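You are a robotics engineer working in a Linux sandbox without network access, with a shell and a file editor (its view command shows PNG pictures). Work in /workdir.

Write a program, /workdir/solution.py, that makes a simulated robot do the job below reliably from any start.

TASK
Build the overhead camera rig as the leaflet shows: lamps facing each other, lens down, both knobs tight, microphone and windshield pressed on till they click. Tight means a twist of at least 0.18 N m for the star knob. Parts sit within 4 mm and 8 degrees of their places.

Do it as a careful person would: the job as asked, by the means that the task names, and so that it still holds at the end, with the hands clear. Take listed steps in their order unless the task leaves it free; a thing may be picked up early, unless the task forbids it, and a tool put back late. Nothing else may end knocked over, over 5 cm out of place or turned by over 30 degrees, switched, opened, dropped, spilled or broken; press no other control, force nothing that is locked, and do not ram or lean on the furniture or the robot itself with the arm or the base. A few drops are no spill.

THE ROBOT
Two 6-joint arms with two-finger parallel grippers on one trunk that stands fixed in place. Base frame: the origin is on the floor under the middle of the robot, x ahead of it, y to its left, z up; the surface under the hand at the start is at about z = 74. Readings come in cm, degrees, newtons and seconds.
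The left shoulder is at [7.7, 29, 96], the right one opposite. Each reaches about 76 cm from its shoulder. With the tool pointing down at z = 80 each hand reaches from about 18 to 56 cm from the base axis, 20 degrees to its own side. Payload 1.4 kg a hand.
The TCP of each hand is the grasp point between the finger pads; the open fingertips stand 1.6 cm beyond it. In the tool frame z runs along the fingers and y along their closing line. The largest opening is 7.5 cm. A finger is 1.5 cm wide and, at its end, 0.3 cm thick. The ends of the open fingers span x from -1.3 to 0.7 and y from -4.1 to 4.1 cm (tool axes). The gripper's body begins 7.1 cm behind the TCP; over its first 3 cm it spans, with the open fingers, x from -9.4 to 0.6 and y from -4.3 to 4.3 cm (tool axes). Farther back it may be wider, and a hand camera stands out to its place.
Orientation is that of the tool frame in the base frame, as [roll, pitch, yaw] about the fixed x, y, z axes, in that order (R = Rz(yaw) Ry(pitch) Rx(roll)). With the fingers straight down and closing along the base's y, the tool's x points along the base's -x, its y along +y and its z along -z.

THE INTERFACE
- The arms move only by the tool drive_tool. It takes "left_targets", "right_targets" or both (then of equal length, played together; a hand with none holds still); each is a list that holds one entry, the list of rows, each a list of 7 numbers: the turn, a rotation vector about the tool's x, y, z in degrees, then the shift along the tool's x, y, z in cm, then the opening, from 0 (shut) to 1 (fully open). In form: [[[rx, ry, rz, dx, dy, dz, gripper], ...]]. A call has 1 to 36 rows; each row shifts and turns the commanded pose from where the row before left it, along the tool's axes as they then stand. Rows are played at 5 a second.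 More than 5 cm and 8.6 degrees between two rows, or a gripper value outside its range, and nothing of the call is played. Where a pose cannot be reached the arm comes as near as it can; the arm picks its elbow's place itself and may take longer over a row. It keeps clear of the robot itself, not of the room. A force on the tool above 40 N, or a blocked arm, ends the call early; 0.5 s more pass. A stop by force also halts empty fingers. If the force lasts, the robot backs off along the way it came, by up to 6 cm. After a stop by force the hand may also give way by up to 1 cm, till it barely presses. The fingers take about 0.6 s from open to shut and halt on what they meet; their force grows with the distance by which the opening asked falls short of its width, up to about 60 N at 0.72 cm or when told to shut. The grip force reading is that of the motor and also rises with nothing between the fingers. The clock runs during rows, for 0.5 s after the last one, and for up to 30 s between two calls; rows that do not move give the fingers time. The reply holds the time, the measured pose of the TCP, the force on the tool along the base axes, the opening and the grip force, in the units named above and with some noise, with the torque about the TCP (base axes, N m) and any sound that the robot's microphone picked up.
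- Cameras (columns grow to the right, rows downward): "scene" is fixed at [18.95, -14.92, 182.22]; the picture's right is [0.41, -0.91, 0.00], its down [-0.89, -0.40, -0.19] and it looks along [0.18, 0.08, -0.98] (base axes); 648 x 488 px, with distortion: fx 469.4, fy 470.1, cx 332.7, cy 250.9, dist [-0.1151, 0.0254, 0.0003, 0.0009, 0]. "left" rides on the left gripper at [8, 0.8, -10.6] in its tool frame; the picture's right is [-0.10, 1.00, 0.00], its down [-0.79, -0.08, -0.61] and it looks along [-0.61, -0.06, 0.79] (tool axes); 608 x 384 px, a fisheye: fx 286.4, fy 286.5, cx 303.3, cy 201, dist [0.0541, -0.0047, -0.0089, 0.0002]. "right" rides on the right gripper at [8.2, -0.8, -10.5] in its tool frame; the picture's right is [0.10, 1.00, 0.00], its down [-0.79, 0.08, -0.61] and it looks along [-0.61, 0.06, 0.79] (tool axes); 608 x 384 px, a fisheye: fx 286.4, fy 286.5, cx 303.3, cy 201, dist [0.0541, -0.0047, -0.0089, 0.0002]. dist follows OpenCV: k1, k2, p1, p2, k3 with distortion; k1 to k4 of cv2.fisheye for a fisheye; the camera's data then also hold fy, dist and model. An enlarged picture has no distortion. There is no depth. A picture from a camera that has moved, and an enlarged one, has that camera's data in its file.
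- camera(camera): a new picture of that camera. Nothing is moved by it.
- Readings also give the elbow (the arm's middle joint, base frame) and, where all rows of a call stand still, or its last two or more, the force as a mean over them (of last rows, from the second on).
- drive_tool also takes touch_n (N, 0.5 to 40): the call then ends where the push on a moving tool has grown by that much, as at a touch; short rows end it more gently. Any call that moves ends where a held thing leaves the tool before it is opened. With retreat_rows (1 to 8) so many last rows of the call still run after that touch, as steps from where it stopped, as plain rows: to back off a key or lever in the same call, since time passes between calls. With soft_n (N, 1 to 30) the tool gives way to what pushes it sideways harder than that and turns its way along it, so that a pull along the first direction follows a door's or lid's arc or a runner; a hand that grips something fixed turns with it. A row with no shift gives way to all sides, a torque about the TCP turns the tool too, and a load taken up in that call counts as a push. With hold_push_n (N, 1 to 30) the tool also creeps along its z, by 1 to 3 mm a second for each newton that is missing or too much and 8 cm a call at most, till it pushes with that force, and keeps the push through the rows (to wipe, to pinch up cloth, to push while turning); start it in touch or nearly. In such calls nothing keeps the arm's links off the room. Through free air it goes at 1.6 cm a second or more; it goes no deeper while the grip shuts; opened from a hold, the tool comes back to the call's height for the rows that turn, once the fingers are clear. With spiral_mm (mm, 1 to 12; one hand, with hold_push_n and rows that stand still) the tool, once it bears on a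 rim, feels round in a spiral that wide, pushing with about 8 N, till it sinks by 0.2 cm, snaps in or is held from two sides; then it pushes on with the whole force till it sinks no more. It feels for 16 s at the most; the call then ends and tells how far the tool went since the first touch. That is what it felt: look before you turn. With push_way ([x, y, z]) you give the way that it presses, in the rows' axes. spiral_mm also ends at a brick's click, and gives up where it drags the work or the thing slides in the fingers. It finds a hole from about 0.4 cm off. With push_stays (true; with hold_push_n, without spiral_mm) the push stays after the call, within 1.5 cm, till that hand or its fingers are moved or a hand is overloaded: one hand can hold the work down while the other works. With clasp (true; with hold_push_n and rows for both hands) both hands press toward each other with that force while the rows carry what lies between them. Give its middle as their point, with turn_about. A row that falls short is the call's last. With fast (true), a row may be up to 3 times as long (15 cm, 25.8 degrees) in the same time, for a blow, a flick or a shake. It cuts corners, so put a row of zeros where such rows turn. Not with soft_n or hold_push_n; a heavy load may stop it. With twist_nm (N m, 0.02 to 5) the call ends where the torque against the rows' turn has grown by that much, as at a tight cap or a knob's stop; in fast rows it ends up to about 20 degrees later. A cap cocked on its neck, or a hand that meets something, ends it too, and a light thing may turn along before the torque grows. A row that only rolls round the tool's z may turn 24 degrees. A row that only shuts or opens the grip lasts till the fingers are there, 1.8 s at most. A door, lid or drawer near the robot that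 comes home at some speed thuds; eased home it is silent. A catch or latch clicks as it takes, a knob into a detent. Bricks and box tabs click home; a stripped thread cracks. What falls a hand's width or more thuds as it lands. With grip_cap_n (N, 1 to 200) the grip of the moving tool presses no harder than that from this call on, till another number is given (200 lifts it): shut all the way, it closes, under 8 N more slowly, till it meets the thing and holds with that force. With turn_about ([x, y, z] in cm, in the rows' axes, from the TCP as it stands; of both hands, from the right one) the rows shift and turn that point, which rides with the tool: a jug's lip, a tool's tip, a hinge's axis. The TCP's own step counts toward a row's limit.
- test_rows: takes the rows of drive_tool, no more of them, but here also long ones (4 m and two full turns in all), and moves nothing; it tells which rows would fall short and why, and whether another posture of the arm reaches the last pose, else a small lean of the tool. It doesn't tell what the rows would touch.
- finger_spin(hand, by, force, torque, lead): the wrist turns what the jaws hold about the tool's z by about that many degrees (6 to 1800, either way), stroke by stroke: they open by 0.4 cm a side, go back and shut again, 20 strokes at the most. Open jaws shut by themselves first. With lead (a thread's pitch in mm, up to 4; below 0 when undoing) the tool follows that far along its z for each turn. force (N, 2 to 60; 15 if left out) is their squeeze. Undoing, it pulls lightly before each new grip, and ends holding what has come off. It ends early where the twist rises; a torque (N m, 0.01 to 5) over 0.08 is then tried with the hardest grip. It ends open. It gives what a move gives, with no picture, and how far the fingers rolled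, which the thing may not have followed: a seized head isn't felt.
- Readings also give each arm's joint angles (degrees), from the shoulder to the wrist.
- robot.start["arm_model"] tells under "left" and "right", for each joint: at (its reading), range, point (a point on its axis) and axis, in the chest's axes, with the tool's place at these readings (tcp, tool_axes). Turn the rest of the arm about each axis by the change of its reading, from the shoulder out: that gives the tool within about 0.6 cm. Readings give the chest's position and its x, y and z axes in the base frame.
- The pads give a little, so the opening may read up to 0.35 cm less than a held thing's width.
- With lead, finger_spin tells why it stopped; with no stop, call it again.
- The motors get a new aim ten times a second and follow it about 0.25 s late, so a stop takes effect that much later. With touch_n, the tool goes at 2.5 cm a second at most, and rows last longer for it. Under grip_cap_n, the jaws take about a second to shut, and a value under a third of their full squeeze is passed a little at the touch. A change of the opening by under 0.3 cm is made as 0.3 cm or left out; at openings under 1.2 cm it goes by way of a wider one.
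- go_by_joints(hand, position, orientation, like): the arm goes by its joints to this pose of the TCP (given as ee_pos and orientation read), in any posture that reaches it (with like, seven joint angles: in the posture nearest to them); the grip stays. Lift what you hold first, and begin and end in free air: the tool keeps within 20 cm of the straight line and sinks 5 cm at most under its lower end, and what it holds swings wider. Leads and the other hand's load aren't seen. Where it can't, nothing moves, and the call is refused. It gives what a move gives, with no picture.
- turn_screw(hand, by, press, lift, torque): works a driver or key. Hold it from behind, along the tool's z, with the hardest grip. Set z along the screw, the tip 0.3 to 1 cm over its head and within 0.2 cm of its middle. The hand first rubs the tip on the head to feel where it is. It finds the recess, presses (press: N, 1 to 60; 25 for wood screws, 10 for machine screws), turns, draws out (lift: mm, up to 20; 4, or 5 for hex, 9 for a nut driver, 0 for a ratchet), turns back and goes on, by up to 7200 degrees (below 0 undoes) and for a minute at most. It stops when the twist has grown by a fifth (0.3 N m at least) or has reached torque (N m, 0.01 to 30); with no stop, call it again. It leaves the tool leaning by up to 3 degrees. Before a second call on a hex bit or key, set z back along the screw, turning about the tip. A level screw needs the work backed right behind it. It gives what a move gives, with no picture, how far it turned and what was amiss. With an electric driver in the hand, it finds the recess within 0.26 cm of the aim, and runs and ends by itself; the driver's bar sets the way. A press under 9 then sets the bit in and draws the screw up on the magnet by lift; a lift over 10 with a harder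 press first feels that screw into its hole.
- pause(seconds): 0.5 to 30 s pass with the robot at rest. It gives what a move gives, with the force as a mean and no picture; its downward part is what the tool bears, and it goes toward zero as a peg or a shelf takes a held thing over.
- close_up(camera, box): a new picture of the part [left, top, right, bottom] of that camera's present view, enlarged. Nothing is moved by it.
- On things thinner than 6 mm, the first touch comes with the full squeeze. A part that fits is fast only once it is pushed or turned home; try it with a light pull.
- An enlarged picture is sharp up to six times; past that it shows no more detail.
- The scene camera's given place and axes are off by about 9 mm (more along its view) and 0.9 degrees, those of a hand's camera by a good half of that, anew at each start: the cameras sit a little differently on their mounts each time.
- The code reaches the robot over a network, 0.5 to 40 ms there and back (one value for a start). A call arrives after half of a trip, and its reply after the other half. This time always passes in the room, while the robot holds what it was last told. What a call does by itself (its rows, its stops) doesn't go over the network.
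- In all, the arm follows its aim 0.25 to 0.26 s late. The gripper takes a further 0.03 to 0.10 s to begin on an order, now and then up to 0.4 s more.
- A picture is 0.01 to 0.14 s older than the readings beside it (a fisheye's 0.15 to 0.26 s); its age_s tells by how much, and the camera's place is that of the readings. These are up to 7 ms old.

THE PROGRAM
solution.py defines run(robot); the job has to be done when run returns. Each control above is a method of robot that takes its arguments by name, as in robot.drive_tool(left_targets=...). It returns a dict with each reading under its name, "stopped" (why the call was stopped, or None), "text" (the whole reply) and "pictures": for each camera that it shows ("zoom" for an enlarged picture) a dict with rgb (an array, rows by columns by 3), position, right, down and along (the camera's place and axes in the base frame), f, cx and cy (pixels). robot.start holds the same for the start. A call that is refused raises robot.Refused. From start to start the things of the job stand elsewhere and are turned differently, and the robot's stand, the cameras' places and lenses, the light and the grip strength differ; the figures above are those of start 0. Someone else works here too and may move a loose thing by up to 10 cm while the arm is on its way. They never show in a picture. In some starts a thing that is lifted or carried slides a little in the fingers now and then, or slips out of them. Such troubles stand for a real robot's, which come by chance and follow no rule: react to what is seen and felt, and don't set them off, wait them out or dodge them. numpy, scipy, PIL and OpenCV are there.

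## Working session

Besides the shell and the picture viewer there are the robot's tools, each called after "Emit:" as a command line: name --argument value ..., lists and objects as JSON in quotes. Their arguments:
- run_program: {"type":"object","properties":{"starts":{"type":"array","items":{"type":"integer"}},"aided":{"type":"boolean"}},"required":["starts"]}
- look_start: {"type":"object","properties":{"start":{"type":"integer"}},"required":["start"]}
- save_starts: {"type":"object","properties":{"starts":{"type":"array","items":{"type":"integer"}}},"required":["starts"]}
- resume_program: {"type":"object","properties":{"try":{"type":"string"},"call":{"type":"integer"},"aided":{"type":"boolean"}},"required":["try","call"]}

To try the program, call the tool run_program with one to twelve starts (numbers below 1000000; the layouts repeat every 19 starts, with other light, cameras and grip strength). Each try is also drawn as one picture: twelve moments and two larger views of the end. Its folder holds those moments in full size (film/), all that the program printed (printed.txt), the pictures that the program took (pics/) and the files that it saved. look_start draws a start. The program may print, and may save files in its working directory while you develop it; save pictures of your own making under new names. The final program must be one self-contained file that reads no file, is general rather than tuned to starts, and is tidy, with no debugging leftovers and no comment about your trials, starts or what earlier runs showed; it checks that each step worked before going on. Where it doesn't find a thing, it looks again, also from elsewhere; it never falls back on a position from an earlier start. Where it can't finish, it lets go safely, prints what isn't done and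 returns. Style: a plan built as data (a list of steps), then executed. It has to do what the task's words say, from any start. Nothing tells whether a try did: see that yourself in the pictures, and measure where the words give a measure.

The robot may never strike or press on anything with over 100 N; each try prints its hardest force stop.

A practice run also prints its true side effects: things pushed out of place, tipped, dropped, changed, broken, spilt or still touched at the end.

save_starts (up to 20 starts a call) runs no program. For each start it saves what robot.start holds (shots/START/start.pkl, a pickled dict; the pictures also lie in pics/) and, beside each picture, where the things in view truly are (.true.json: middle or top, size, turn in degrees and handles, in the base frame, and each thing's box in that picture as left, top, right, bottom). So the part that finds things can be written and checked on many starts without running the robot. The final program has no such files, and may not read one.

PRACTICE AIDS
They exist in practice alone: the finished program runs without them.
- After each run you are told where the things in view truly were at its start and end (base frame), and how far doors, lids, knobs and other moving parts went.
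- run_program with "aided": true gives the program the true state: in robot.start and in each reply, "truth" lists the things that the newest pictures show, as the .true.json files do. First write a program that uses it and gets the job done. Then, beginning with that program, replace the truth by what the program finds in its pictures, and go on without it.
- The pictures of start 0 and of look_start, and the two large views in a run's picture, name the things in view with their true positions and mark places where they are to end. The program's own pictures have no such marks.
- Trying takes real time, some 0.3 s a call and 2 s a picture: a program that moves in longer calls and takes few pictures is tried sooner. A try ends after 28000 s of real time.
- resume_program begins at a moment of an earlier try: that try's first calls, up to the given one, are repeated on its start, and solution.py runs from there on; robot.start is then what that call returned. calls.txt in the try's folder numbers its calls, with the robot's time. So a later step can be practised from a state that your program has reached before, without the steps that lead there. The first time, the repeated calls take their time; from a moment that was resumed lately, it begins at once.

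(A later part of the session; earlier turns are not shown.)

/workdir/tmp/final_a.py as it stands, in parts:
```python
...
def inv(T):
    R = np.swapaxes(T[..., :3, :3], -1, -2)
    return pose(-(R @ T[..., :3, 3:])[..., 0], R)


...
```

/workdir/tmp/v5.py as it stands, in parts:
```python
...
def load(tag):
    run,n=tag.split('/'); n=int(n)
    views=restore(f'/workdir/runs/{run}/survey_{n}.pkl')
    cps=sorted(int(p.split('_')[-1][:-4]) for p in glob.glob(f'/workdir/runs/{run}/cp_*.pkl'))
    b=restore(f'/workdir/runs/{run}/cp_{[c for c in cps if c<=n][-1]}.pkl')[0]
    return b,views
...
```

Emit:
run_program --starts '[2006,2007,2008,2009,2010,2011,2012,2013,2014,2015]'

```text
start 2006: the program ran to its end; ended at 1430 s after 1023 calls; force stops 0; side effects: none; picture: runs/051_start2006/film.png
truly, at the start (base frame, cm): square post middle [64.3, 27.3, 83.0], turned -106.0 degrees; video lamp middle [40.1, 20.2, 78.0], turned -154.0 degrees; orange filter middle [53.7, -41.0, 77.5], turned -102.0 degrees; square post middle [62.5, 21.0, 83.0], turned -106.0 degrees; video lamp middle [37.3, -20.6, 78.0], turned -36.0 degrees; blue filter middle [55.1, -34.5, 77.5], turned -102.0 degrees; cross bar middle [33.7, -0.2, 74.5], turned -92.0 degrees; camera cradle middle [45.8, -37.7, 75.2], turned -91.0 degrees; little camera middle [34.9, 36.9, 75.9], turned 61.0 degrees; star knob middle [31.5, 22.5, 75.0], turned 133.0 degrees; star knob middle [66.0, 8.0, 75.0], turned 143.0 degrees; microphone middle [63.5, -28.0, 75.1], turned -155.0 degrees; windshield middle [44.1, -28.5, 75.5], turned 125.0 degrees; rig base middle [51.5, -6.0, 76.7], turned -90.0 degrees; filter block middle [54.6, -37.8, 75.1], turned -102.0 degrees;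 post block middle [63.4, 24.2, 75.4], turned -106.0 degrees
truly, at the end (base frame, cm): square post middle [53.3, 7.0, 84.0], turned -91.0 degrees; video lamp middle [45.9, 6.0, 79.6], turned 0.0 degrees; orange filter middle [45.9, 5.2, 82.6], turned 0.0 degrees; square post middle [53.3, -19.0, 84.0], turned 179.0 degrees; video lamp middle [45.9, -18.0, 79.6], turned -180.0 degrees; blue filter middle [45.9, -17.2, 82.6], turned 0.0 degrees; cross bar middle [53.3, -6.0, 91.1], turned -90.0 degrees; camera cradle middle [53.3, -6.0, 91.8], turned -89.0 degrees; little camera middle [53.3, -6.0, 92.9], turned -89.0 degrees; star knob middle [53.3, 7.0, 92.6], turned 9.0 degrees; star knob middle [53.3, -19.0, 92.6], turned -56.0 degrees; microphone middle [58.1, -13.0, 78.6], turned -42.0 degrees; windshield middle [58.1, -13.0, 81.3], turned -143.0 degrees; filter block middle [54.2, -37.7, 75.1], turned -102.0 degrees; white candle middle [58.0, 50.8, 78.7], turned -90.0 degrees; red candle middle [58.0, 54.4, 78.7], turned -90.0 degrees
The rig is built.

start 2007: the program ran to its end; ended at 1411 s after 1013 calls; force stops 0; side effects: none; picture: runs/051_start2007/film.png
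truly, at the start (base frame, cm): square post middle [44.1, 19.7, 83.0], turned -67.0 degrees; video lamp middle [30.2, 7.2, 78.0], turned -55.0 degrees; orange filter middle [50.9, -42.6, 77.5], turned -101.0 degrees; square post middle [46.6, 13.6, 83.0], turned -67.0 degrees; video lamp middle [34.7, -51.0, 78.0], turned -58.0 degrees; blue filter middle [52.2, -36.1, 77.5], turned -101.0 degrees; cross bar middle [27.5, -18.9, 74.5], turned -88.0 degrees; camera cradle middle [41.1, -37.4, 75.2], turned 71.0 degrees; little camera middle [50.5, 27.7, 75.9], turned -91.0 degrees; star knob middle [31.8, 14.4, 75.0], turned 105.0 degrees; star knob middle [32.3, 21.8, 75.0], turned 130.0 degrees; microphone middle [27.6, -41.6, 75.1], turned -166.0 degrees; windshield middle [63.5, -25.4, 75.5], turned -113.0 degrees; post block middle [45.3, 16.6, 75.4], turned -67.0 degrees; rig base middle [46.5, -11.0, 76.7], turned -90.0 degrees; filter block middle [51.7, -39.4, 75.1], turned -101.0 degrees
truly, at the end (base frame, cm): square post middle [48.3, 2.0, 84.0], turned -91.0 degrees; video lamp middle [40.9, 1.0, 79.6], turned 0.0 degrees; orange filter middle [40.9, 0.2, 82.6], turned 1.0 degrees; square post middle [48.3, -24.0, 84.0], turned -91.0 degrees; video lamp middle [40.9, -23.0, 79.6], turned -179.0 degrees; blue filter middle [40.9, -22.2, 82.6], turned 2.0 degrees; cross bar middle [48.3, -10.9, 91.1], turned 90.0 degrees; camera cradle middle [48.2, -10.9, 91.8], turned 89.0 degrees; little camera middle [48.2, -11.0, 92.9], turned -92.0 degrees; star knob middle [48.3, -24.0, 92.6], turned 71.0 degrees; star knob middle [48.3, 2.0, 92.6], turned 93.0 degrees; microphone middle [53.1, -18.0, 78.6], turned -137.0 degrees; windshield middle [53.1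, -18.0, 81.3], turned -138.0 degrees; filter block middle [50.7, -39.2, 75.1], turned -101.0 degrees; white candle middle [53.0, 45.8, 78.7], turned -90.0 degrees; post block middle [45.1, 16.6, 75.4], turned -69.0 degrees
camera: the camera is no longer where it was
The rig is built.

start 2008: the program ran to its end; ended at 1552 s after 1117 calls; force stops 0; side effects: none; picture: runs/051_start2008/film.png
truly, at the start (base frame, cm): square post middle [45.8, 25.0, 83.0], turned -63.0 degrees; video lamp middle [55.8, 40.0, 78.0], turned 96.0 degrees; orange filter middle [53.9, -33.6, 77.5], turned -84.0 degrees; square post middle [48.9, 19.1, 83.0], turned -63.0 degrees; video lamp middle [61.8, -30.5, 78.0], turned -163.0 degrees; blue filter middle [53.2, -27.0, 77.5], turned -84.0 degrees; cross bar middle [30.7, -11.1, 74.5], turned -88.0 degrees; camera cradle middle [37.7, -37.2, 75.2], turned 175.0 degrees; little camera middle [28.6, 14.5, 75.9], turned 116.0 degrees; star knob middle [63.8, -6.0, 75.0], turned 13.0 degrees; star knob middle [60.3, 2.2, 75.0], turned -67.0 degrees; microphone middle [43.5, -30.2, 75.1], turned -144.0 degrees; windshield middle [41.0, -44.2, 75.5], turned 34.0 degrees; post block middle [47.4, 22.1, 75.4], turned -63.0 degrees; rig base middle [46.5, -6.0, 76.7], turned -90.0 degrees; filter block middle [53.7, -30.3, 75.1], turned -84.0 degrees
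truly, at the end (base frame, cm): square post middle [48.3, 7.1, 84.0], turned -90.0 degrees; video lamp middle [40.9, 6.0, 79.6], turned 0.0 degrees; orange filter middle [40.9, 5.2, 82.6], turned 1.0 degrees; square post middle [48.3, -19.0, 84.0], turned -1.0 degrees; video lamp middle [40.9, -18.0, 79.6], turned -179.0 degrees; blue filter middle [40.9, -17.1, 82.6], turned -178.0 degrees; cross bar middle [48.2, -5.9, 91.1], turned 90.0 degrees; camera cradle middle [37.7, -37.2, 75.2], turned 175.0 degrees; little camera middle [28.6, 14.5, 75.9], turned 116.0 degrees; star knob middle [48.3, -19.0, 92.6], turned -33.0 degrees; star knob middle [52.2, 5.4, 76.6], turned -158.0 degrees; microphone middle [53.1, -13.0, 78.6], turned 136.0 degrees; windshield middle [53.1, -13.0, 81.3], turned -122.0 degrees; post block middle [47.0, 21.9, 75.4], turned -65.0 degrees; filter block middle [53.5, -30.3, 75.1], turned -84.0 degrees; white candle middle [53.0, 50.8, 78.7], turned -90.0 degrees
right lamp: the lamp has shifted
right lamp: the lamp has shifted
left knob: the fingers have slipped off the knob
left knob: the star knob is no longer where it was
left knob: the left knob is out of reach
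left knob: the left knob is out of reach
left knob: the star knob is no longer where it was
left knob: the star knob is no longer where it was
left knob: the star knob is no longer where it was
left knob: the left knob is out of reach
Not done: left knob, cradle, camera

start 2009: the program ran to its end; ended at 1388 s after 1040 calls; force stops 0; side effects: none; picture: runs/051_start2009/film.png
truly, at the start (base frame, cm): square post middle [59.6, 18.2, 83.0], turned -104.0 degrees; video lamp middle [35.4, 10.6, 78.0], turned -110.0 degrees; orange filter middle [59.4, -36.8, 77.5], turned -91.0 degrees; square post middle [58.1, 11.7, 83.0], turned -104.0 degrees; video lamp middle [32.2, -32.8, 78.0], turned 35.0 degrees; blue filter middle [59.6, -30.2, 77.5], turned -91.0 degrees; cross bar middle [25.2, -4.9, 74.5], turned -95.0 degrees; camera cradle middle [34.8, -53.1, 75.2], turned 127.0 degrees; little camera middle [42.9, 27.0, 75.9], turned 174.0 degrees; star knob middle [28.7, 18.1, 75.0], turned 5.0 degrees; star knob middle [63.6, 26.8, 75.0], turned 104.0 degrees; microphone middle [48.8, -33.1, 75.1], turned -155.0 degrees; windshield middle [32.9, -40.6, 75.5], turned -85.0 degrees; rig base middle [41.5, -11.0, 76.7], turned -90.0 degrees; post block middle [58.9, 14.9, 75.4], turned -104.0 degrees; white candle middle [48.0, 45.8, 78.7], turned -90.0 degrees
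truly, at the end (base frame, cm): square post middle [43.3, 2.0, 84.0], turned -91.0 degrees; video lamp middle [35.9, 1.0, 79.6], turned 0.0 degrees; orange filter middle [35.9, 0.2, 82.6], turned 0.0 degrees; square post middle [43.3, -23.9, 84.0], turned 179.0 degrees; video lamp middle [35.9, -23.0, 79.6], turned -179.0 degrees; blue filter middle [35.9, -22.2, 82.6], turned 2.0 degrees; cross bar middle [43.2, -11.0, 91.1], turned 90.0 degrees; camera cradle middle [43.2, -11.0, 91.8], turned -90.0 degrees; little camera middle [43.2, -11.0, 92.9], turned 90.0 degrees; star knob middle [43.3, -23.9, 92.6], turned -48.0 degrees; star knob middle [43.2, 1.9, 92.6], turned 75.0 degrees; microphone middle [48.1, -18.0, 78.6], turned -90.0 degrees; windshield middle [48.1, -18.0, 81.3], turned -114.0 degrees; white candle middle [48.0, 45.8, 78.7], turned -90.0 degrees; red candle middle [48.0, 49.4, 78.7], turned -90.0 degrees; red candle middle [48.0, 53.0, 78.7], turned -90.0 degrees
The rig is built.

start 2010: the program ran to its end; ended at 1685 s after 1248 calls; force stops 0; side effects: none; picture: runs/051_start2010/film.png
truly, at the start (base frame, cm): square post middle [42.3, 26.4, 83.0], turned -89.0 degrees; video lamp middle [54.0, 7.8, 78.0], turned 85.0 degrees; orange filter middle [54.8, -19.3, 77.5], turned -105.0 degrees; square post middle [42.4, 19.8, 83.0], turned -89.0 degrees; video lamp middle [30.8, -29.8, 78.0], turned -98.0 degrees; blue filter middle [56.5, -12.9, 77.5], turned -105.0 degrees; cross bar middle [26.0, -3.1, 74.5], turned -87.0 degrees; camera cradle middle [33.0, -41.0, 75.2], turned -52.0 degrees; little camera middle [23.3, 18.4, 75.9], turned -147.0 degrees; star knob middle [26.5, 35.0, 75.0], turned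 -115.0 degrees; star knob middle [51.4, 24.8, 75.0], turned -148.0 degrees; microphone middle [21.7, -29.3, 75.1], turned -121.0 degrees; windshield middle [51.1, -30.2, 75.5], turned 166.0 degrees; post block middle [42.4, 23.1, 75.4], turned -89.0 degrees; rig base middle [41.5, -1.0, 76.7], turned -90.0 degrees; white candle middle [48.0, 55.8, 78.7], turned -90.0 degrees
truly, at the end (base frame, cm): square post middle [43.3, 12.0, 84.0], turned -92.0 degrees; video lamp middle [35.9, 11.0, 79.6], turned 0.0 degrees; orange filter middle [35.9, 10.2, 82.6], turned -180.0 degrees; square post middle [43.3, -14.0, 84.0], turned -92.0 degrees; video lamp middle [35.9, -13.0, 79.6], turned 180.0 degrees; blue filter middle [35.9, -12.2, 82.6], turned -180.0 degrees; cross bar middle [43.4, -1.0, 91.1], turned -90.0 degrees; camera cradle middle [43.4, -1.0, 91.8], turned 90.0 degrees; little camera middle [43.4, -1.0, 92.9], turned 91.0 degrees; star knob middle [43.3, 12.0, 92.6], turned -128.0 degrees; star knob middle [43.3, -14.0, 92.6], turned 113.0 degrees; post block middle [42.3, 23.1, 75.4], turned -88.0 degrees; white candle middle [48.0, 55.8, 78.7], turned -90.0 degrees; red candle middle [48.0, 59.4, 78.7], turned -90.0 degrees; filter block middle [55.8, -16.2, 75.1], turned -105.0 degrees; red candle middle [48.0, 63.0, 78.7], turned -90.0 degrees
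The rig is built.

start 2011: the program ran to its end; ended at 1809 s after 1284 calls; force stops 0; side effects: none; picture: runs/051_start2011/film.png
truly, at the start (base frame, cm): square post middle [59.2, 27.8, 83.0], turned -98.0 degrees; video lamp middle [50.0, 15.5, 78.0], turned -85.0 degrees; orange filter middle [54.9, -36.4, 77.5], turned -113.0 degrees; square post middle [58.4, 21.3, 83.0], turned -98.0 degrees; video lamp middle [51.7, -49.3, 78.0], turned -143.0 degrees; blue filter middle [57.5, -30.4, 77.5], turned -113.0 degrees; cross bar middle [30.7, -6.6, 74.5], turned 90.0 degrees; camera cradle middle [37.8, -30.4, 75.2], turned -28.0 degrees; little camera middle [51.0, 35.5, 75.9], turned 148.0 degrees; star knob middle [60.2, -8.2, 75.0], turned -133.0 degrees; star knob middle [41.9, 18.2, 75.0], turned 12.0 degrees; microphone middle [38.2, -42.4, 75.1], turned -152.0 degrees; windshield middle [39.3, -51.1, 75.5], turned -148.0 degrees; rig base middle [46.5, -6.0, 76.7], turned -90.0 degrees; post block middle [58.8, 24.6, 75.4], turned -98.0 degrees; filter block middle [56.3, -33.5, 75.1], turned -113.0 degrees
truly, at the end (base frame, cm): square post middle [48.3, 7.0, 84.0], turned -91.0 degrees; video lamp middle [40.9, 6.0, 79.6], turned 0.0 degrees; orange filter middle [40.9, 5.2, 82.6], turned -180.0 degrees; square post middle [48.3, -19.0, 84.0], turned 179.0 degrees; video lamp middle [40.9, -18.0, 79.6], turned 180.0 degrees; blue filter middle [40.9, -17.2, 82.6], turned 180.0 degrees; cross bar middle [48.3, -6.0, 91.1], turned -90.0 degrees; camera cradle middle [48.2, -6.0, 91.8], turned 91.0 degrees; little camera middle [48.3, -6.1, 92.9], turned 91.0 degrees; star knob middle [48.3, -19.0, 92.6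], turned -48.0 degrees; star knob middle [48.3, 7.0, 92.6], turned 26.0 degrees; microphone middle [53.1, -13.0, 78.6], turned -123.0 degrees; windshield middle [53.1, -13.0, 81.3], turned -98.0 degrees; white candle middle [53.0, 50.8, 78.7], turned -90.0 degrees; filter block middle [56.0, -33.3, 75.1], turned -113.0 degrees; red candle middle [53.0, 54.4, 78.7], turned -90.0 degrees
cradle: the cradle does not go into its seat
cradle: the cradle does not go into its seat
The rig is built.

start 2012: the program ran to its end; ended at 1409 s after 1046 calls; force stops 0; side effects: none; picture: runs/051_start2012/film.png
truly, at the start (base frame, cm): square post middle [55.5, 22.9, 83.0], turned -117.0 degrees; video lamp middle [38.1, 19.9, 78.0], turned -24.0 degrees; orange filter middle [55.5, -33.3, 77.5], turned -86.0 degrees; square post middle [52.5, 17.0, 83.0], turned -117.0 degrees; video lamp middle [77.3, -28.5, 78.0], turned -99.0 degrees; blue filter middle [55.0, -26.7, 77.5], turned -86.0 degrees; cross bar middle [35.5, -15.9, 74.5], turned 79.0 degrees; camera cradle middle [37.0, -39.3, 75.2], turned 32.0 degrees; little camera middle [60.2, 33.2, 75.9], turned -16.0 degrees; star knob middle [38.2, 11.8, 75.0], turned 101.0 degrees; star knob middle [66.0, -5.7, 75.0], turned -80.0 degrees; microphone middle [46.0, -31.8, 75.1], turned -40.0 degrees; windshield middle [66.2, -21.0, 75.5], turned -49.0 degrees; cork candle holder middle [40.0, 66.5, 75.4], turned -90.0 degrees; cork candle holder middle [48.0, 66.5, 75.4], turned -90.0 degrees; white candle middle [58.0, 50.8, 78.7], turned -90.0 degrees
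truly, at the end (base frame, cm): square post middle [53.3, 7.0, 84.0], turned -92.0 degrees; video lamp middle [45.9, 6.0, 79.6], turned 0.0 degrees; orange filter middle [45.9, 5.2, 82.6], turned 0.0 degrees; square post middle [53.3, -19.0, 84.0], turned 179.0 degrees; video lamp middle [45.9, -18.0, 79.6], turned -180.0 degrees; blue filter middle [45.9, -17.2, 82.6], turned -179.0 degrees; cross bar middle [53.2, -6.0, 91.1], turned -90.0 degrees; camera cradle middle [53.2, -6.0, 91.8], turned -90.0 degrees; little camera middle [53.2, -5.9, 92.9], turned -90.0 degrees; star knob middle [53.3, 7.0, 92.6], turned -6.0 degrees; star knob middle [53.3, -19.0, 92.6], turned -50.0 degrees; microphone middle [58.1, -13.0, 78.6], turned -139.0 degrees; windshield middle [58.1, -13.0, 81.3], turned -153.0 degrees; filter block middle [55.2, -30.0, 75.1], turned -86.0 degrees; post block middle [53.6, 19.7, 75.4], turned -115.0 degrees; white candle middle [58.0, 50.8, 78.7], turned -90.0 degrees
The rig is built.

start 2013: the program ran to its end; ended at 1775 s after 1337 calls; force stops 0; side effects: none; picture: runs/051_start2013/film.png
truly, at the start (base frame, cm): square post middle [54.6, 17.7, 83.0], turned -70.0 degrees; video lamp middle [36.3, 17.4, 78.0], turned -2.0 degrees; orange filter middle [54.4, -38.8, 77.5], turned -101.0 degrees; square post middle [56.8, 11.5, 83.0], turned -70.0 degrees; video lamp middle [71.3, -18.3, 78.0], turned -33.0 degrees; blue filter middle [55.7, -32.3, 77.5], turned -101.0 degrees; cross bar middle [42.3, -4.6, 74.5], turned -93.0 degrees; camera cradle middle [51.8, -47.7, 75.2], turned -84.0 degrees; little camera middle [53.0, 34.3, 75.9], turned -77.0 degrees; star knob middle [47.7, 24.9, 75.0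], turned 85.0 degrees; star knob middle [47.3, 19.4, 75.0], turned -96.0 degrees; microphone middle [43.2, -34.6, 75.1], turned -78.0 degrees; windshield middle [70.5, -28.8, 75.5], turned -34.0 degrees; post block middle [55.7, 14.6, 75.4], turned -70.0 degrees; filter block middle [55.2, -35.6, 75.1], turned -101.0 degrees; rig base middle [56.5, -11.0, 76.7], turned -90.0 degrees
truly, at the end (base frame, cm): square post middle [58.3, 2.0, 84.0], turned -91.0 degrees; video lamp middle [50.9, 1.0, 79.6], turned 0.0 degrees; orange filter middle [50.9, 0.2, 82.6], turned -179.0 degrees; square post middle [58.3, -24.0, 84.0], turned -91.0 degrees; video lamp middle [50.9, -23.0, 79.6], turned 179.0 degrees; blue filter middle [50.9, -22.1, 82.6], turned -180.0 degrees; cross bar middle [58.3, -11.1, 91.1], turned -90.0 degrees; camera cradle middle [58.3, -11.0, 91.8], turned -89.0 degrees; little camera middle [58.3, -11.0, 92.9], turned -88.0 degrees; star knob middle [58.3, 2.0, 92.6], turned 36.0 degrees; star knob middle [58.3, -24.0, 92.6], turned -110.0 degrees; microphone middle [63.1, -18.0, 78.6], turned -132.0 degrees; windshield middle [63.1, -18.0, 81.3], turned -156.0 degrees; filter block middle [54.9, -35.5, 75.1], turned -100.0 degrees; post block middle [55.1, 14.4, 75.4], turned -72.0 degrees; white candle middle [63.0, 45.8, 78.7], turned -90.0 degrees
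camera: the camera is no longer where it was
The rig is built.

start 2014: the program ran to its end; ended at 1357 s after 1003 calls; force stops 0; side effects: none; picture: runs/051_start2014/film.png
truly, at the start (base frame, cm): square post middle [57.0, 11.4, 83.0], turned -84.0 degrees; video lamp middle [32.7, 11.2, 78.0], turned 32.0 degrees; orange filter middle [48.1, -40.7, 77.5], turned -82.0 degrees; square post middle [57.7, 4.8, 83.0], turned -84.0 degrees; video lamp middle [56.9, -16.0, 78.0], turned 56.0 degrees; blue filter middle [47.2, -34.1, 77.5], turned -82.0 degrees; cross bar middle [23.4, -6.0, 74.5], turned -83.0 degrees; camera cradle middle [25.1, -43.1, 75.2], turned 150.0 degrees; little camera middle [23.2, 28.0, 75.9], turned -18.0 degrees; star knob middle [41.3, 12.7, 75.0], turned 179.0 degrees; star knob middle [56.0, -3.4, 75.0], turned 31.0 degrees; microphone middle [55.0, -40.5, 75.1], turned -25.0 degrees; windshield middle [25.3, -28.1, 75.5], turned -116.0 degrees; rig base middle [41.5, -11.0, 76.7], turned -90.0 degrees; post block middle [57.4, 8.1, 75.4], turned -84.0 degrees; filter block middle [47.8, -37.4, 75.1], turned -82.0 degrees
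truly, at the end (base frame, cm): square post middle [43.3, 2.0, 84.0], turned -92.0 degrees; video lamp middle [35.9, 1.0, 79.6], turned 0.0 degrees; orange filter middle [35.9, 0.2, 82.6], turned 0.0 degrees; square post middle [43.3, -24.0, 84.0], turned 0.0 degrees; video lamp middle [35.9, -22.9, 79.6], turned -180.0 degrees; blue filter middle [35.9, -22.1, 82.6], turned 0.0 degrees; cross bar middle [43.3, -11.0, 91.1], turned -90.0 degrees; camera cradle middle [43.3, -11.0, 91.8], turned 91.0 degrees; little camera middle [43.4, -10.9, 92.9], turned -89.0 degrees; star knob middle [43.3, 2.0, 92.6], turned -170.0 degrees; star knob middle [43.3, -24.0, 92.6], turned -61.0 degrees; microphone middle [48.1, -18.0, 78.6], turned 130.0 degrees; windshield middle [48.1, -18.0, 81.3], turned -105.0 degrees; white candle middle [48.0, 45.8, 78.7], turned -90.0 degrees; filter block middle [47.8, -37.4, 75.1], turned -82.0 degrees; red candle middle [48.0, 49.4, 78.7], turned -90.0 degrees
The rig is built.

start 2015: the program ran to its end; ended at 1326 s after 936 calls; force stops 0; side effects: none; picture: runs/051_start2015/film.png
truly, at the start (base frame, cm): square post middle [46.8, 28.6, 83.0], turned -80.0 degrees; video lamp middle [30.0, 10.1, 78.0], turned 59.0 degrees; orange filter middle [52.2, -36.5, 77.5], turned -99.0 degrees; square post middle [48.0, 22.1, 83.0], turned -80.0 degrees; video lamp middle [35.8, -33.8, 78.0], turned 171.0 degrees; blue filter middle [53.3, -30.0, 77.5], turned -99.0 degrees; cross bar middle [28.8, -11.7, 74.5], turned 107.0 degrees; camera cradle middle [62.0, -26.1, 75.2], turned -170.0 degrees; little camera middle [60.5, 16.8, 75.9], turned 9.0 degrees; star knob middle [32.8, 25.3, 75.0],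 turned 110.0 degrees; star knob middle [35.7, 31.7, 75.0], turned -144.0 degrees; microphone middle [28.7, -34.7, 75.1], turned 74.0 degrees; windshield middle [42.6, -36.6, 75.5], turned -9.0 degrees; rig base middle [46.5, -6.0, 76.7], turned -90.0 degrees; post block middle [47.4, 25.3, 75.4], turned -80.0 degrees; filter block middle [52.9, -33.2, 75.1], turned -99.0 degrees
truly, at the end (base frame, cm): square post middle [48.3, 6.9, 84.0], turned -90.0 degrees; video lamp middle [40.9, 6.0, 79.6], turned 0.0 degrees; orange filter middle [40.9, 5.2, 82.6], turned -179.0 degrees; square post middle [48.3, -19.0, 84.0], turned -1.0 degrees; video lamp middle [40.9, -18.0, 79.6], turned -180.0 degrees; blue filter middle [40.9, -17.2, 82.6], turned 1.0 degrees; cross bar middle [48.3, -6.0, 91.1], turned -90.0 degrees; camera cradle middle [48.2, -6.1, 91.8], turned -90.0 degrees; little camera middle [48.1, -6.1, 92.9], turned -90.0 degrees; star knob middle [48.3, -18.9, 92.6], turned 66.0 degrees; star knob middle [48.3, 6.9, 92.6], turned -62.0 degrees; microphone middle [53.1, -13.0, 78.6], turned -121.0 degrees; windshield middle [53.1, -13.0, 81.3], turned -136.0 degrees; post block middle [47.1, 25.0, 75.4], turned -80.0 degrees; filter block middle [52.8, -33.2, 75.1], turned -99.0 degrees; white candle middle [53.0, 50.8, 78.7], turned -90.0 degrees
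The rig is built.
```

```bash
cd /workdir && ls runs/051_start2008 | head; ls runs/051_start2008/pics | wc -l; cat runs/051_start2008/printed.txt | head -20; sed -n 1,5p runs/051_start2008/calls.txt | cut -c1-300; cat dev/br; cat dev/sn.py | head -40
```

```text
calls.txt
film
film.png
pics
printed.txt
solution.py
1040
right lamp: the lamp has shifted
right lamp: the lamp has shifted
left knob: the fingers have slipped off the knob
left knob: the star knob is no longer where it was
left knob: the left knob is out of reach
left knob: the left knob is out of reach
left knob: the star knob is no longer where it was
left knob: the star knob is no longer where it was
left knob: the star knob is no longer where it was
left knob: the left knob is out of reach
Not done: left knob, cradle, camera
1 2.4 s drive_tool
2 4.3 s drive_tool
3 5.9 s drive_tool
4 5.9 s camera
5 6.0 s close_up
#!/bin/bash
# dev/br RUN FROM TO PATTERN : brief log
awk -v a=$2 -v b=$3 '{n=substr($1,2)+0} n>=a&&n<=b' /workdir/runs/$1/log.txt | grep -E "$4|MISHAP|DROP | leg |shut|blocked" | grep -v twin | sed -E 's/^\[([0-9]+) [0-9]+s\] */\1 /; s/ +/ /g; s/\[ /[/g; s/ \]/]/g; s/([ \[-])0\./\1./g; s/ (left|right) \[.*//' | cut -c1-${W:-120} | awk '!/score/ || ++k[$1]<3'
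"""python dev/sn.py RUN n1 n2 ... [-w width] : stacks the snapshots into tmp/sn.png"""
import sys, glob, cv2, numpy as np
a=sys.argv[1:]; run=a.pop(0); W=1400; cols=1
if '-c' in a: i=a.index('-c'); cols=int(a[i+1]); del a[i:i+2]
if '-w' in a: i=a.index('-w'); W=int(a[i+1]); del a[i:i+2]
ims=[]
for n in a:
    r=run
    if ':' in n: r,n=n.split(':')
    for f in glob.glob(f'/workdir/runs/{r}/s{int(n):04d}_*.jpg'):
        im=cv2.imread(f); w=W//cols; k=min(1.4,w/im.shape[1]); im=cv2.resize(im,None,fx=k,fy=k,interpolation=cv2.INTER_AREA)[:,:w]
        cv2.putText(im,n,(3,14),0,.5,(0,255,255),1); ims.append(im)
w=max(i.shape[1] for i in ims)
rows=[ims[i:i+cols] for i in range(0,len(ims),cols)]
out=[]
for r in rows:
    h=max(i.shape[0] for i in r)
    row=np.hstack([np.pad(i,[(0,h-i.shape[0]),(0,w-i.shape[1]),(0,0)]) for i in r]); out.append(np.pad(row,[(0,0),(0,w*cols-row.shape[1]),(0,0)]))
cv2.imwrite('/workdir/tmp/sn.png',np.vstack(out))
```

View /workdir/runs/051_start2008/film.png

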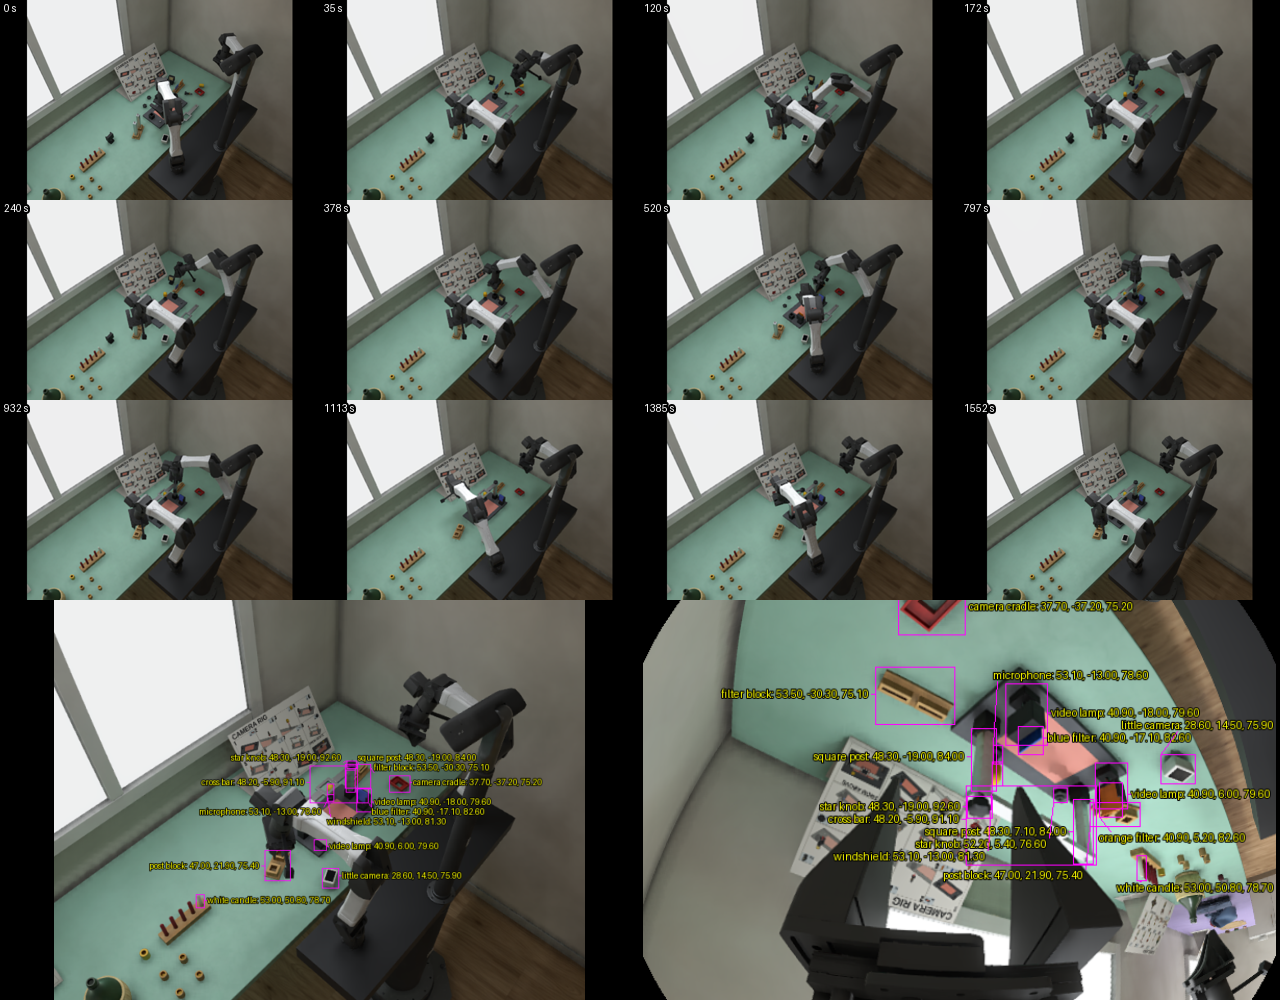

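```bash
cd /workdir && awk '$2>1060 && $2<1260' runs/051_start2008/calls.txt | awk '{printf "%s:%d:%s ", $1,$2,substr($4,1,2)} END{print ""}' | fold -w 220; ls runs/051_start2008/pics | grep png | sed -n '380,460p' | tr '\n' ' '
```

```text
812:1061:dr 813:1061:ca 814:1063:dr 815:1064:ca 816:1065:dr 817:1065:ca 818:1067:dr 819:1067:ca 820:1069:dr 821:1069:ca 822:1071:dr 823:1071:ca 824:1073:dr 825:1073:ca 826:1075:dr 827:1075:ca 828:1078:dr 829:1078:ca 830:
1079:dr 831:1112:dr 832:1112:ca 833:1113:cl 834:1118:ca 835:1118:cl 836:1118:ca 837:1118:cl 838:1123:dr 839:1123:ca 840:1123:cl 841:1127:dr 842:1127:ca 843:1127:cl 844:1127:ca 845:1127:cl 846:1131:dr 847:1134:dr 848:1136
:dr 849:1136:ca 850:1138:dr 851:1138:ca 852:1140:dr 853:1140:ca 854:1143:dr 855:1143:ca 856:1144:dr 857:1144:ca 858:1146:dr 859:1146:ca 860:1148:dr 861:1148:ca 862:1151:dr 863:1151:ca 864:1153:dr 865:1153:ca 866:1154:dr 
867:1156:dr 868:1156:ca 869:1158:dr 870:1158:ca 871:1160:dr 872:1160:ca 873:1163:dr 874:1163:ca 875:1165:dr 876:1165:ca 877:1166:dr 878:1166:ca 879:1168:dr 880:1168:ca 881:1171:dr 882:1171:ca 883:1173:dr 884:1173:ca 885:
1174:dr 886:1208:dr 887:1208:ca 888:1208:cl 889:1209:ca 890:1209:cl 891:1222:ca 892:1222:cl 893:1222:ca 894:1222:cl 895:1227:dr 896:1227:ca 897:1228:cl 898:1231:dr 899:1231:ca 900:1231:cl 901:1231:ca 902:1231:cl 903:1235
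:dr 904:1237:dr 905:1239:dr 906:1239:ca 907:1242:dr 908:1242:ca 909:1243:dr 910:1243:ca 911:1246:dr 912:1246:ca 913:1248:dr 914:1248:ca 915:1250:dr 916:1250:ca 917:1252:dr 918:1252:ca 919:1254:dr 920:1254:ca 921:1256:dr 
922:1256:ca 923:1258:dr 924:1259:dr 925:1259:ca 
599_left.png 600_zoom.png 601_right.png 602_zoom.png 604_left.png 605_zoom.png 606_zoom.png 607_right.png 608_zoom.png 612_left.png 613_zoom.png 614_zoom.png 615_right.png 618_left.png 619_zoom.png 620_right.png 621_zoom.png 624_right.png 625_zoom.png 629_right.png 630_zoom.png 640_left.png 641_zoom.png 642_right.png 643_zoom.png 645_left.png 646_zoom.png 647_right.png 648_zoom.png 656_left.png 657_zoom.png 658_right.png 659_zoom.png 787_left.png 788_zoom.png 791_left.png 792_zoom.png 800_left.png 801_zoom.png 802_right.png 803_zoom.png 805_left.png 806_zoom.png 807_right.png 808_zoom.png 814_left.png 815_zoom.png 816_right.png 817_zoom.png 829_left.png 830_zoom.png 831_left.png 832_zoom.png 833_left.png 834_zoom.png 836_left.png 837_zoom.png 839_left.png 840_zoom.png 841_right.png 842_zoom.png 847_left.png 849_left.png 851_left.png 853_left.png 855_left.png 857_left.png 859_left.png 861_left.png 863_left.png 866_right.png 868_right.png 870_right.png 872_right.png 874_right.png 876_right.png 878_right.png 880_right.png 882_right.png 886_left.png 887_zoom.png 
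```

```bash
cd /workdir && cat dev/src/z_debug.py | head -230
```

```text
def draw(view, things, others=(), g=.7, k=1):
    im = (255 * (view.rgb / 255.) ** g).astype(np.uint8)
    im = cv2.resize(im, None, fx=k, fy=k, interpolation=cv2.INTER_CUBIC)
    for thing in things:
        e = view.edges(thing, [*things, *others], 4 / k)
        if not e: continue
        e.match(.05)
        for p, o, w in zip(e.pixels, e.misses(), e.weight):
            cv2.circle(im, tuple(((p + .5) * k * 16 - 8).astype(int)), 14, (0, 60, 255) if abs(o) < 2.2 * e.noise and w > .2 else (255, 0, 0), -1, cv2.LINE_AA, 4)
    return im


import gzip, pickle, os, time, io
np.set_printoptions(precision=2, suppress=True, linewidth=190)
DEBUG = dict(level=3, n=0, calls=0, time=0)


def note(*a, level=1):
    if level <= DEBUG['level']:
        with open('log.txt', 'a') if DEBUG.get('file', True) else nullcontext() as f:
            print(f"[{DEBUG['calls']} {DEBUG['time']:.0f}s]", *[round(float(x), 2) if isinstance(x, (float, np.floating)) else x for x in a], file=f)


def _globals():
    G = globals(); ids = {}
    for k, v in G.items():
        if isinstance(v, (type, Kind)) and getattr(v, '__module__', None) == __name__: ids[id(v)] = k
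        if isinstance(v, Kind): ids[id(v.shape)] = k + '.shape'
        if getattr(v, '__globals__', None) is G: ids[id(v)] = k
    for i, step in enumerate(PLAN): ids[id(step)] = f'PLAN[{i}]'
    return ids


def dump(obj, path):
    ids = _globals()
    class P(pickle.Pickler):
        def persistent_id(self, o):
            return 'ROBOT' if isinstance(o, Counter) else ids.get(id(o))
    with gzip.open(path, 'wb', 1) as f: P(f).dump(obj)


def restore(path, robot=None):
    class U(pickle.Unpickler):
        def persistent_load(self, k): return robot if k == 'ROBOT' else eval(k, globals())
    return U((gzip.open if open(path, 'rb').read(2) == b'\x1f\x8b' else open)(path, 'rb')).load()


def _view_state(self):
    d = dict(self.__dict__); d['rgb'] = d['rgb'].astype(np.uint8); del d['features']
    if 'classes' in d: d['classes'] = np.packbits(d['classes'] > 0, axis=-1)
    return d
def _view_set(self, d):
    self.__dict__.update(d); self.features = cv2.GaussianBlur(np.float32(self.rgb), (0, 0), .8) @ MIX.T
    if 'classes' in d: self.classes = np.unpackbits(self.classes, axis=-1)[..., :len(CLASSES) + 1] * np.uint8(255)
View.__getstate__, View.__setstate__ = _view_state, _view_set


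Kind.__repr__ = lambda self: self.name


def keep(name, obj):
    dump(obj, f"{name}_{DEBUG['calls']}.pkl")


def snap(tag, views, things, others=()):
    ims = [draw(v, things, others) for v in views]
    ims = [cv2.resize(im, None, fx=384 / im.shape[0], fy=384 / im.shape[0], interpolation=cv2.INTER_AREA) for im in ims]
    h = max(i.shape[0] for i in ims)
    cv2.imwrite(f"s{DEBUG['calls']:04d}_{tag.replace(' ', '_')}.jpg", np.hstack([np.pad(i, [(0, h - i.shape[0]), (0, 0), (0, 0)]) for i in ims])[..., ::-1])


class Counter:
    """Counts the calls made to the robot."""
    def __init__(self, robot): self.robot, self.start, self.Refused = robot, robot.start, robot.Refused
    def __getattr__(self, name):
        def call(**kw):
            r = getattr(self.robot, name)(**kw)
            DEBUG['calls'] += 1; DEBUG['time'] = r.get('time_s', DEBUG['time'])
            if 'truth' in r: DEBUG['truth'] = r['truth']
            extra = [l for l in r['text'].split('\n') if not l.startswith(('left_', 'right_', 'chest', 'time_s', 'truth', 'left joints allow', 'right joints allow', 'stops so far'))] if name not in ('camera', 'close_up') else []
            if extra: note('   >>', ' | '.join(extra)[:400])
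            return r
        return call


def resumed(robot):
    if robot.start.get('time_s', 9) > 1:
        b, first, DEBUG['calls'], rest = restore(open('/workdir/dev/resume.txt').read().strip(), robot)
        for t in b.scene.things: t.shape = t.kind.shape
        b.__dict__.setdefault('foreign', np.False_); b.__dict__.setdefault('falls', [])
        if os.path.exists('/workdir/dev/trial.py'):
            exec(open('/workdir/dev/trial.py').read(), globals())
            trial(b, *rest)
        return b


def checkpoint(builder, *rest):
    dump((builder, DEBUG.get('step'), DEBUG['calls'], rest), f"cp_{DEBUG['calls']}.pkl")
    note('   checkpoint', level=3)


_init = Builder.__init__
Builder.__init__ = lambda self, robot: None if robot.start.get('time_s', 9) > 1 else _init(self, robot)


if os.path.exists('/workdir/dev/dropcfg.txt'):
    _play, _grasp = Driver.play, Fitter.grasp
    _DROP = dict(rows=None, done=set(), rng=None, p=eval(open('/workdir/dev/dropcfg.txt').read()))
    def _grasp2(self, thing, leg):
        _grasp(self, thing, leg)
        if _DROP['rng'] is None: _DROP['rng'] = np.random.default_rng(int(abs(self.rig.T[0, 3]) * 1e7) % 2 ** 31)
        name = self.undone(PLAN)[0].name
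        _DROP['rows'] = None
        if name not in _DROP['done'] and not thing.entered and _DROP['rng'].random() < _DROP['p'].get(thing.kind.name, 0):
            _DROP['rows'] = int(_DROP['rng'].integers(4, 20))
        _DROP['done'].add(name)
    def _play2(self, arm, aims, **options):
        if arm.held and _DROP['rows'] is not None and not options and arm.opening == 0:
            if len(aims) >= _DROP['rows']:
                n, _DROP['rows'] = _DROP['rows'], None
                _play(self, arm, aims[:n])
                note('DROP', arm.held.kind.name, arm.held.middle)
                arm.opening = min((arm.gap + 1.2) / FULL_GAP, 1); _play(self, arm, [arm.aim] * 3)
                arm.opening = 0.0; _play(self, arm, [arm.aim] * 3)
                return 'DROPPED'
            _DROP['rows'] -= len(aims)
        return _play(self, arm, aims, **options)
    Driver.play, Fitter.grasp = _play2, _grasp2
```

```bash
cd /workdir && awk '$1>=752 && $1<=800' runs/051_start2008/calls.txt | awk '{printf "%s:%.1f:%s ", $1,$2,substr($4,1,2)} END{print ""}' | fold -w 220; python - <<'E'
import cv2,numpy as np
ims=[]
for n in (801,803,806,808,815,817,830,832):
    im=cv2.imread(f'/workdir/runs/051_start2008/pics/{n}_zoom.png'); im=cv2.resize(im,(350,350),interpolation=cv2.INTER_AREA)
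    im=(255*(im/255.)**.6).astype(np.uint8)
    cv2.putText(im,str(n),(3,14),0,.5,(0,255,255),1); ims.append(im)
cv2.imwrite('/workdir/tmp/k2008.png',np.vstack([np.hstack(ims[:4]),np.hstack(ims[4:])]))
E
```

```text
752:993.3:dr 753:993.3:ca 754:993.4:cl 755:993.4:ca 756:993.5:cl 757:994.9:dr 758:996.2:dr 759:998.6:dr 760:1000.0:dr 761:1001.3:dr 762:1001.3:ca 763:1001.4:cl 764:1001.4:ca 765:1001.5:cl 766:1004.0:dr 767:1006.6:dr 768:
1009.2:dr 769:1010.3:dr 770:1011.3:dr 771:1015.8:dr 772:1017.0:dr 773:1020.3:dr 774:1021.3:dr 775:1022.9:dr 776:1024.8:dr 777:1024.9:ca 778:1025.0:cl 779:1025.2:ca 780:1025.3:cl 781:1025.6:ca 782:1025.6:cl 783:1030.0:dr 
784:1030.0:ca 785:1030.2:cl 786:1033.2:dr 787:1033.2:ca 788:1033.3:cl 789:1033.3:ca 790:1033.5:cl 791:1037.4:dr 792:1039.8:dr 793:1041.5:dr 794:1041.6:ca 795:1044.0:dr 796:1044.0:ca 797:1045.6:dr 798:1045.7:ca 799:1047.7
:dr 800:1047.7:ca 
```

View /workdir/tmp/k2008.png

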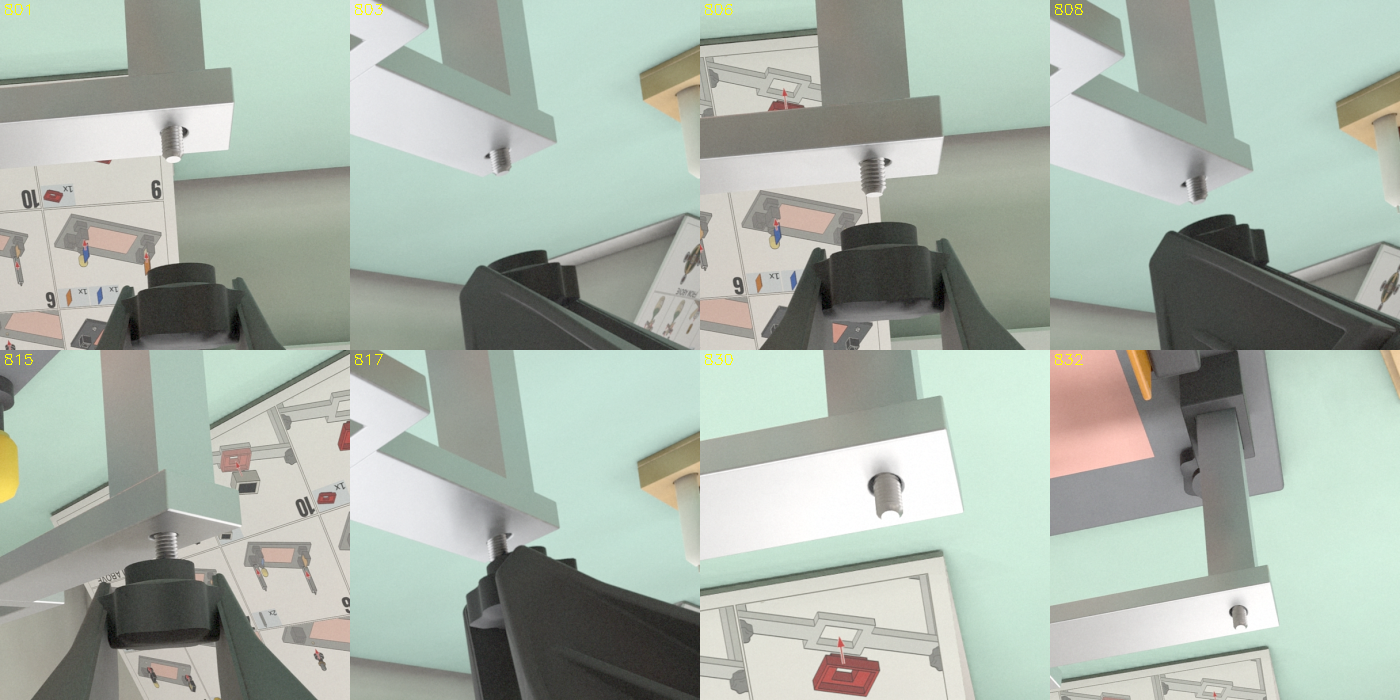

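```bash
cd /workdir && export OMP_NUM_THREADS=1 && cat runs/051_start2008/pics/805_left.json | tr -d '\n ' | cut -c1-500; echo; python - <<'E'
import json,numpy as np,glob,os
np.set_printoptions(precision=2,suppress=True)
def cam(f):
    d=json.load(open(f)); T=np.eye(4); T[:3,0]=d['right'];T[:3,1]=d['down'];T[:3,2]=d['along'];T[:3,3]=d['position']; return T
M=np.eye(4); M[:3,0]=[-.1,1,0];M[:3,1]=[-.79,-.08,-.61];M[:3,2]=[-.61,-.06,.79];M[:3,3]=[8,.8,-10.6]
for n in (800,805,814,829):
    T=cam(f'/workdir/runs/051_start2008/pics/{n}_left.json')@np.linalg.inv(M); print(n,T[:3,3],T[:3,2])
E
grep -n "note(" dev/src/i_hands.py | sed -n 1,60p | cut -c1-200; grep -h "catch" runs/050_*/log.txt | cut -c1-150
```

```text
{"position":[35.09,7.82,96.85],"right":[0.0745,0.9951,0.0653],"down":[0.1163,-0.0737,0.9905],"along":[0.9904,-0.0661,-0.1213],"f":286.4,"cx":303.3,"cy":201.0,"fy":286.5,"dist":[0.0541,-0.0047,-0.0089,0.0002],"model":"fisheye","age_s":0.227}

800 [48.34  6.95 97.31] [ 0.7  -0.   -0.71]
805 [48.25  6.94 95.09] [ 0.71 -0.01 -0.7 ]
814 [47.98  7.13 94.31] [ 0.49 -0.51 -0.71]
829 [ 44.18   9.2  102.64] [ 0.48  0.04 -0.88]
50:        note('   shut', arm.gap, 'for', leg.width)  #dbg
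72:            note('      straddle', delta(T, arm.tool.T))  #dbg
104:            note('   best pose', cost.min(initial=np.inf))  #dbg
170:            note('   line up', height, expected, surprise)  #dbg
182:            note('     sink', force, delta(seat.world, thing.world), arm.force, level=2)  #dbg
234:        note('   pull', gap, delta(spot.world, knob.world), arm.force)  #dbg
254:            note('     at', delta(seat.world, thing.world), arm.force, level=2)  #dbg
276:        note('   swing', low, high, stroke)  #dbg
318:            note('     nudge' if resists else '     stroke', knob.turned, delta(seat.world, arm.tool.T @ inv(hold)), arm.torque, arm.gap, level=2)  #dbg
347:            note('   sunk', miss, self.clicks - clicks)  #dbg
366:                note('   seated', miss)  #dbg
```

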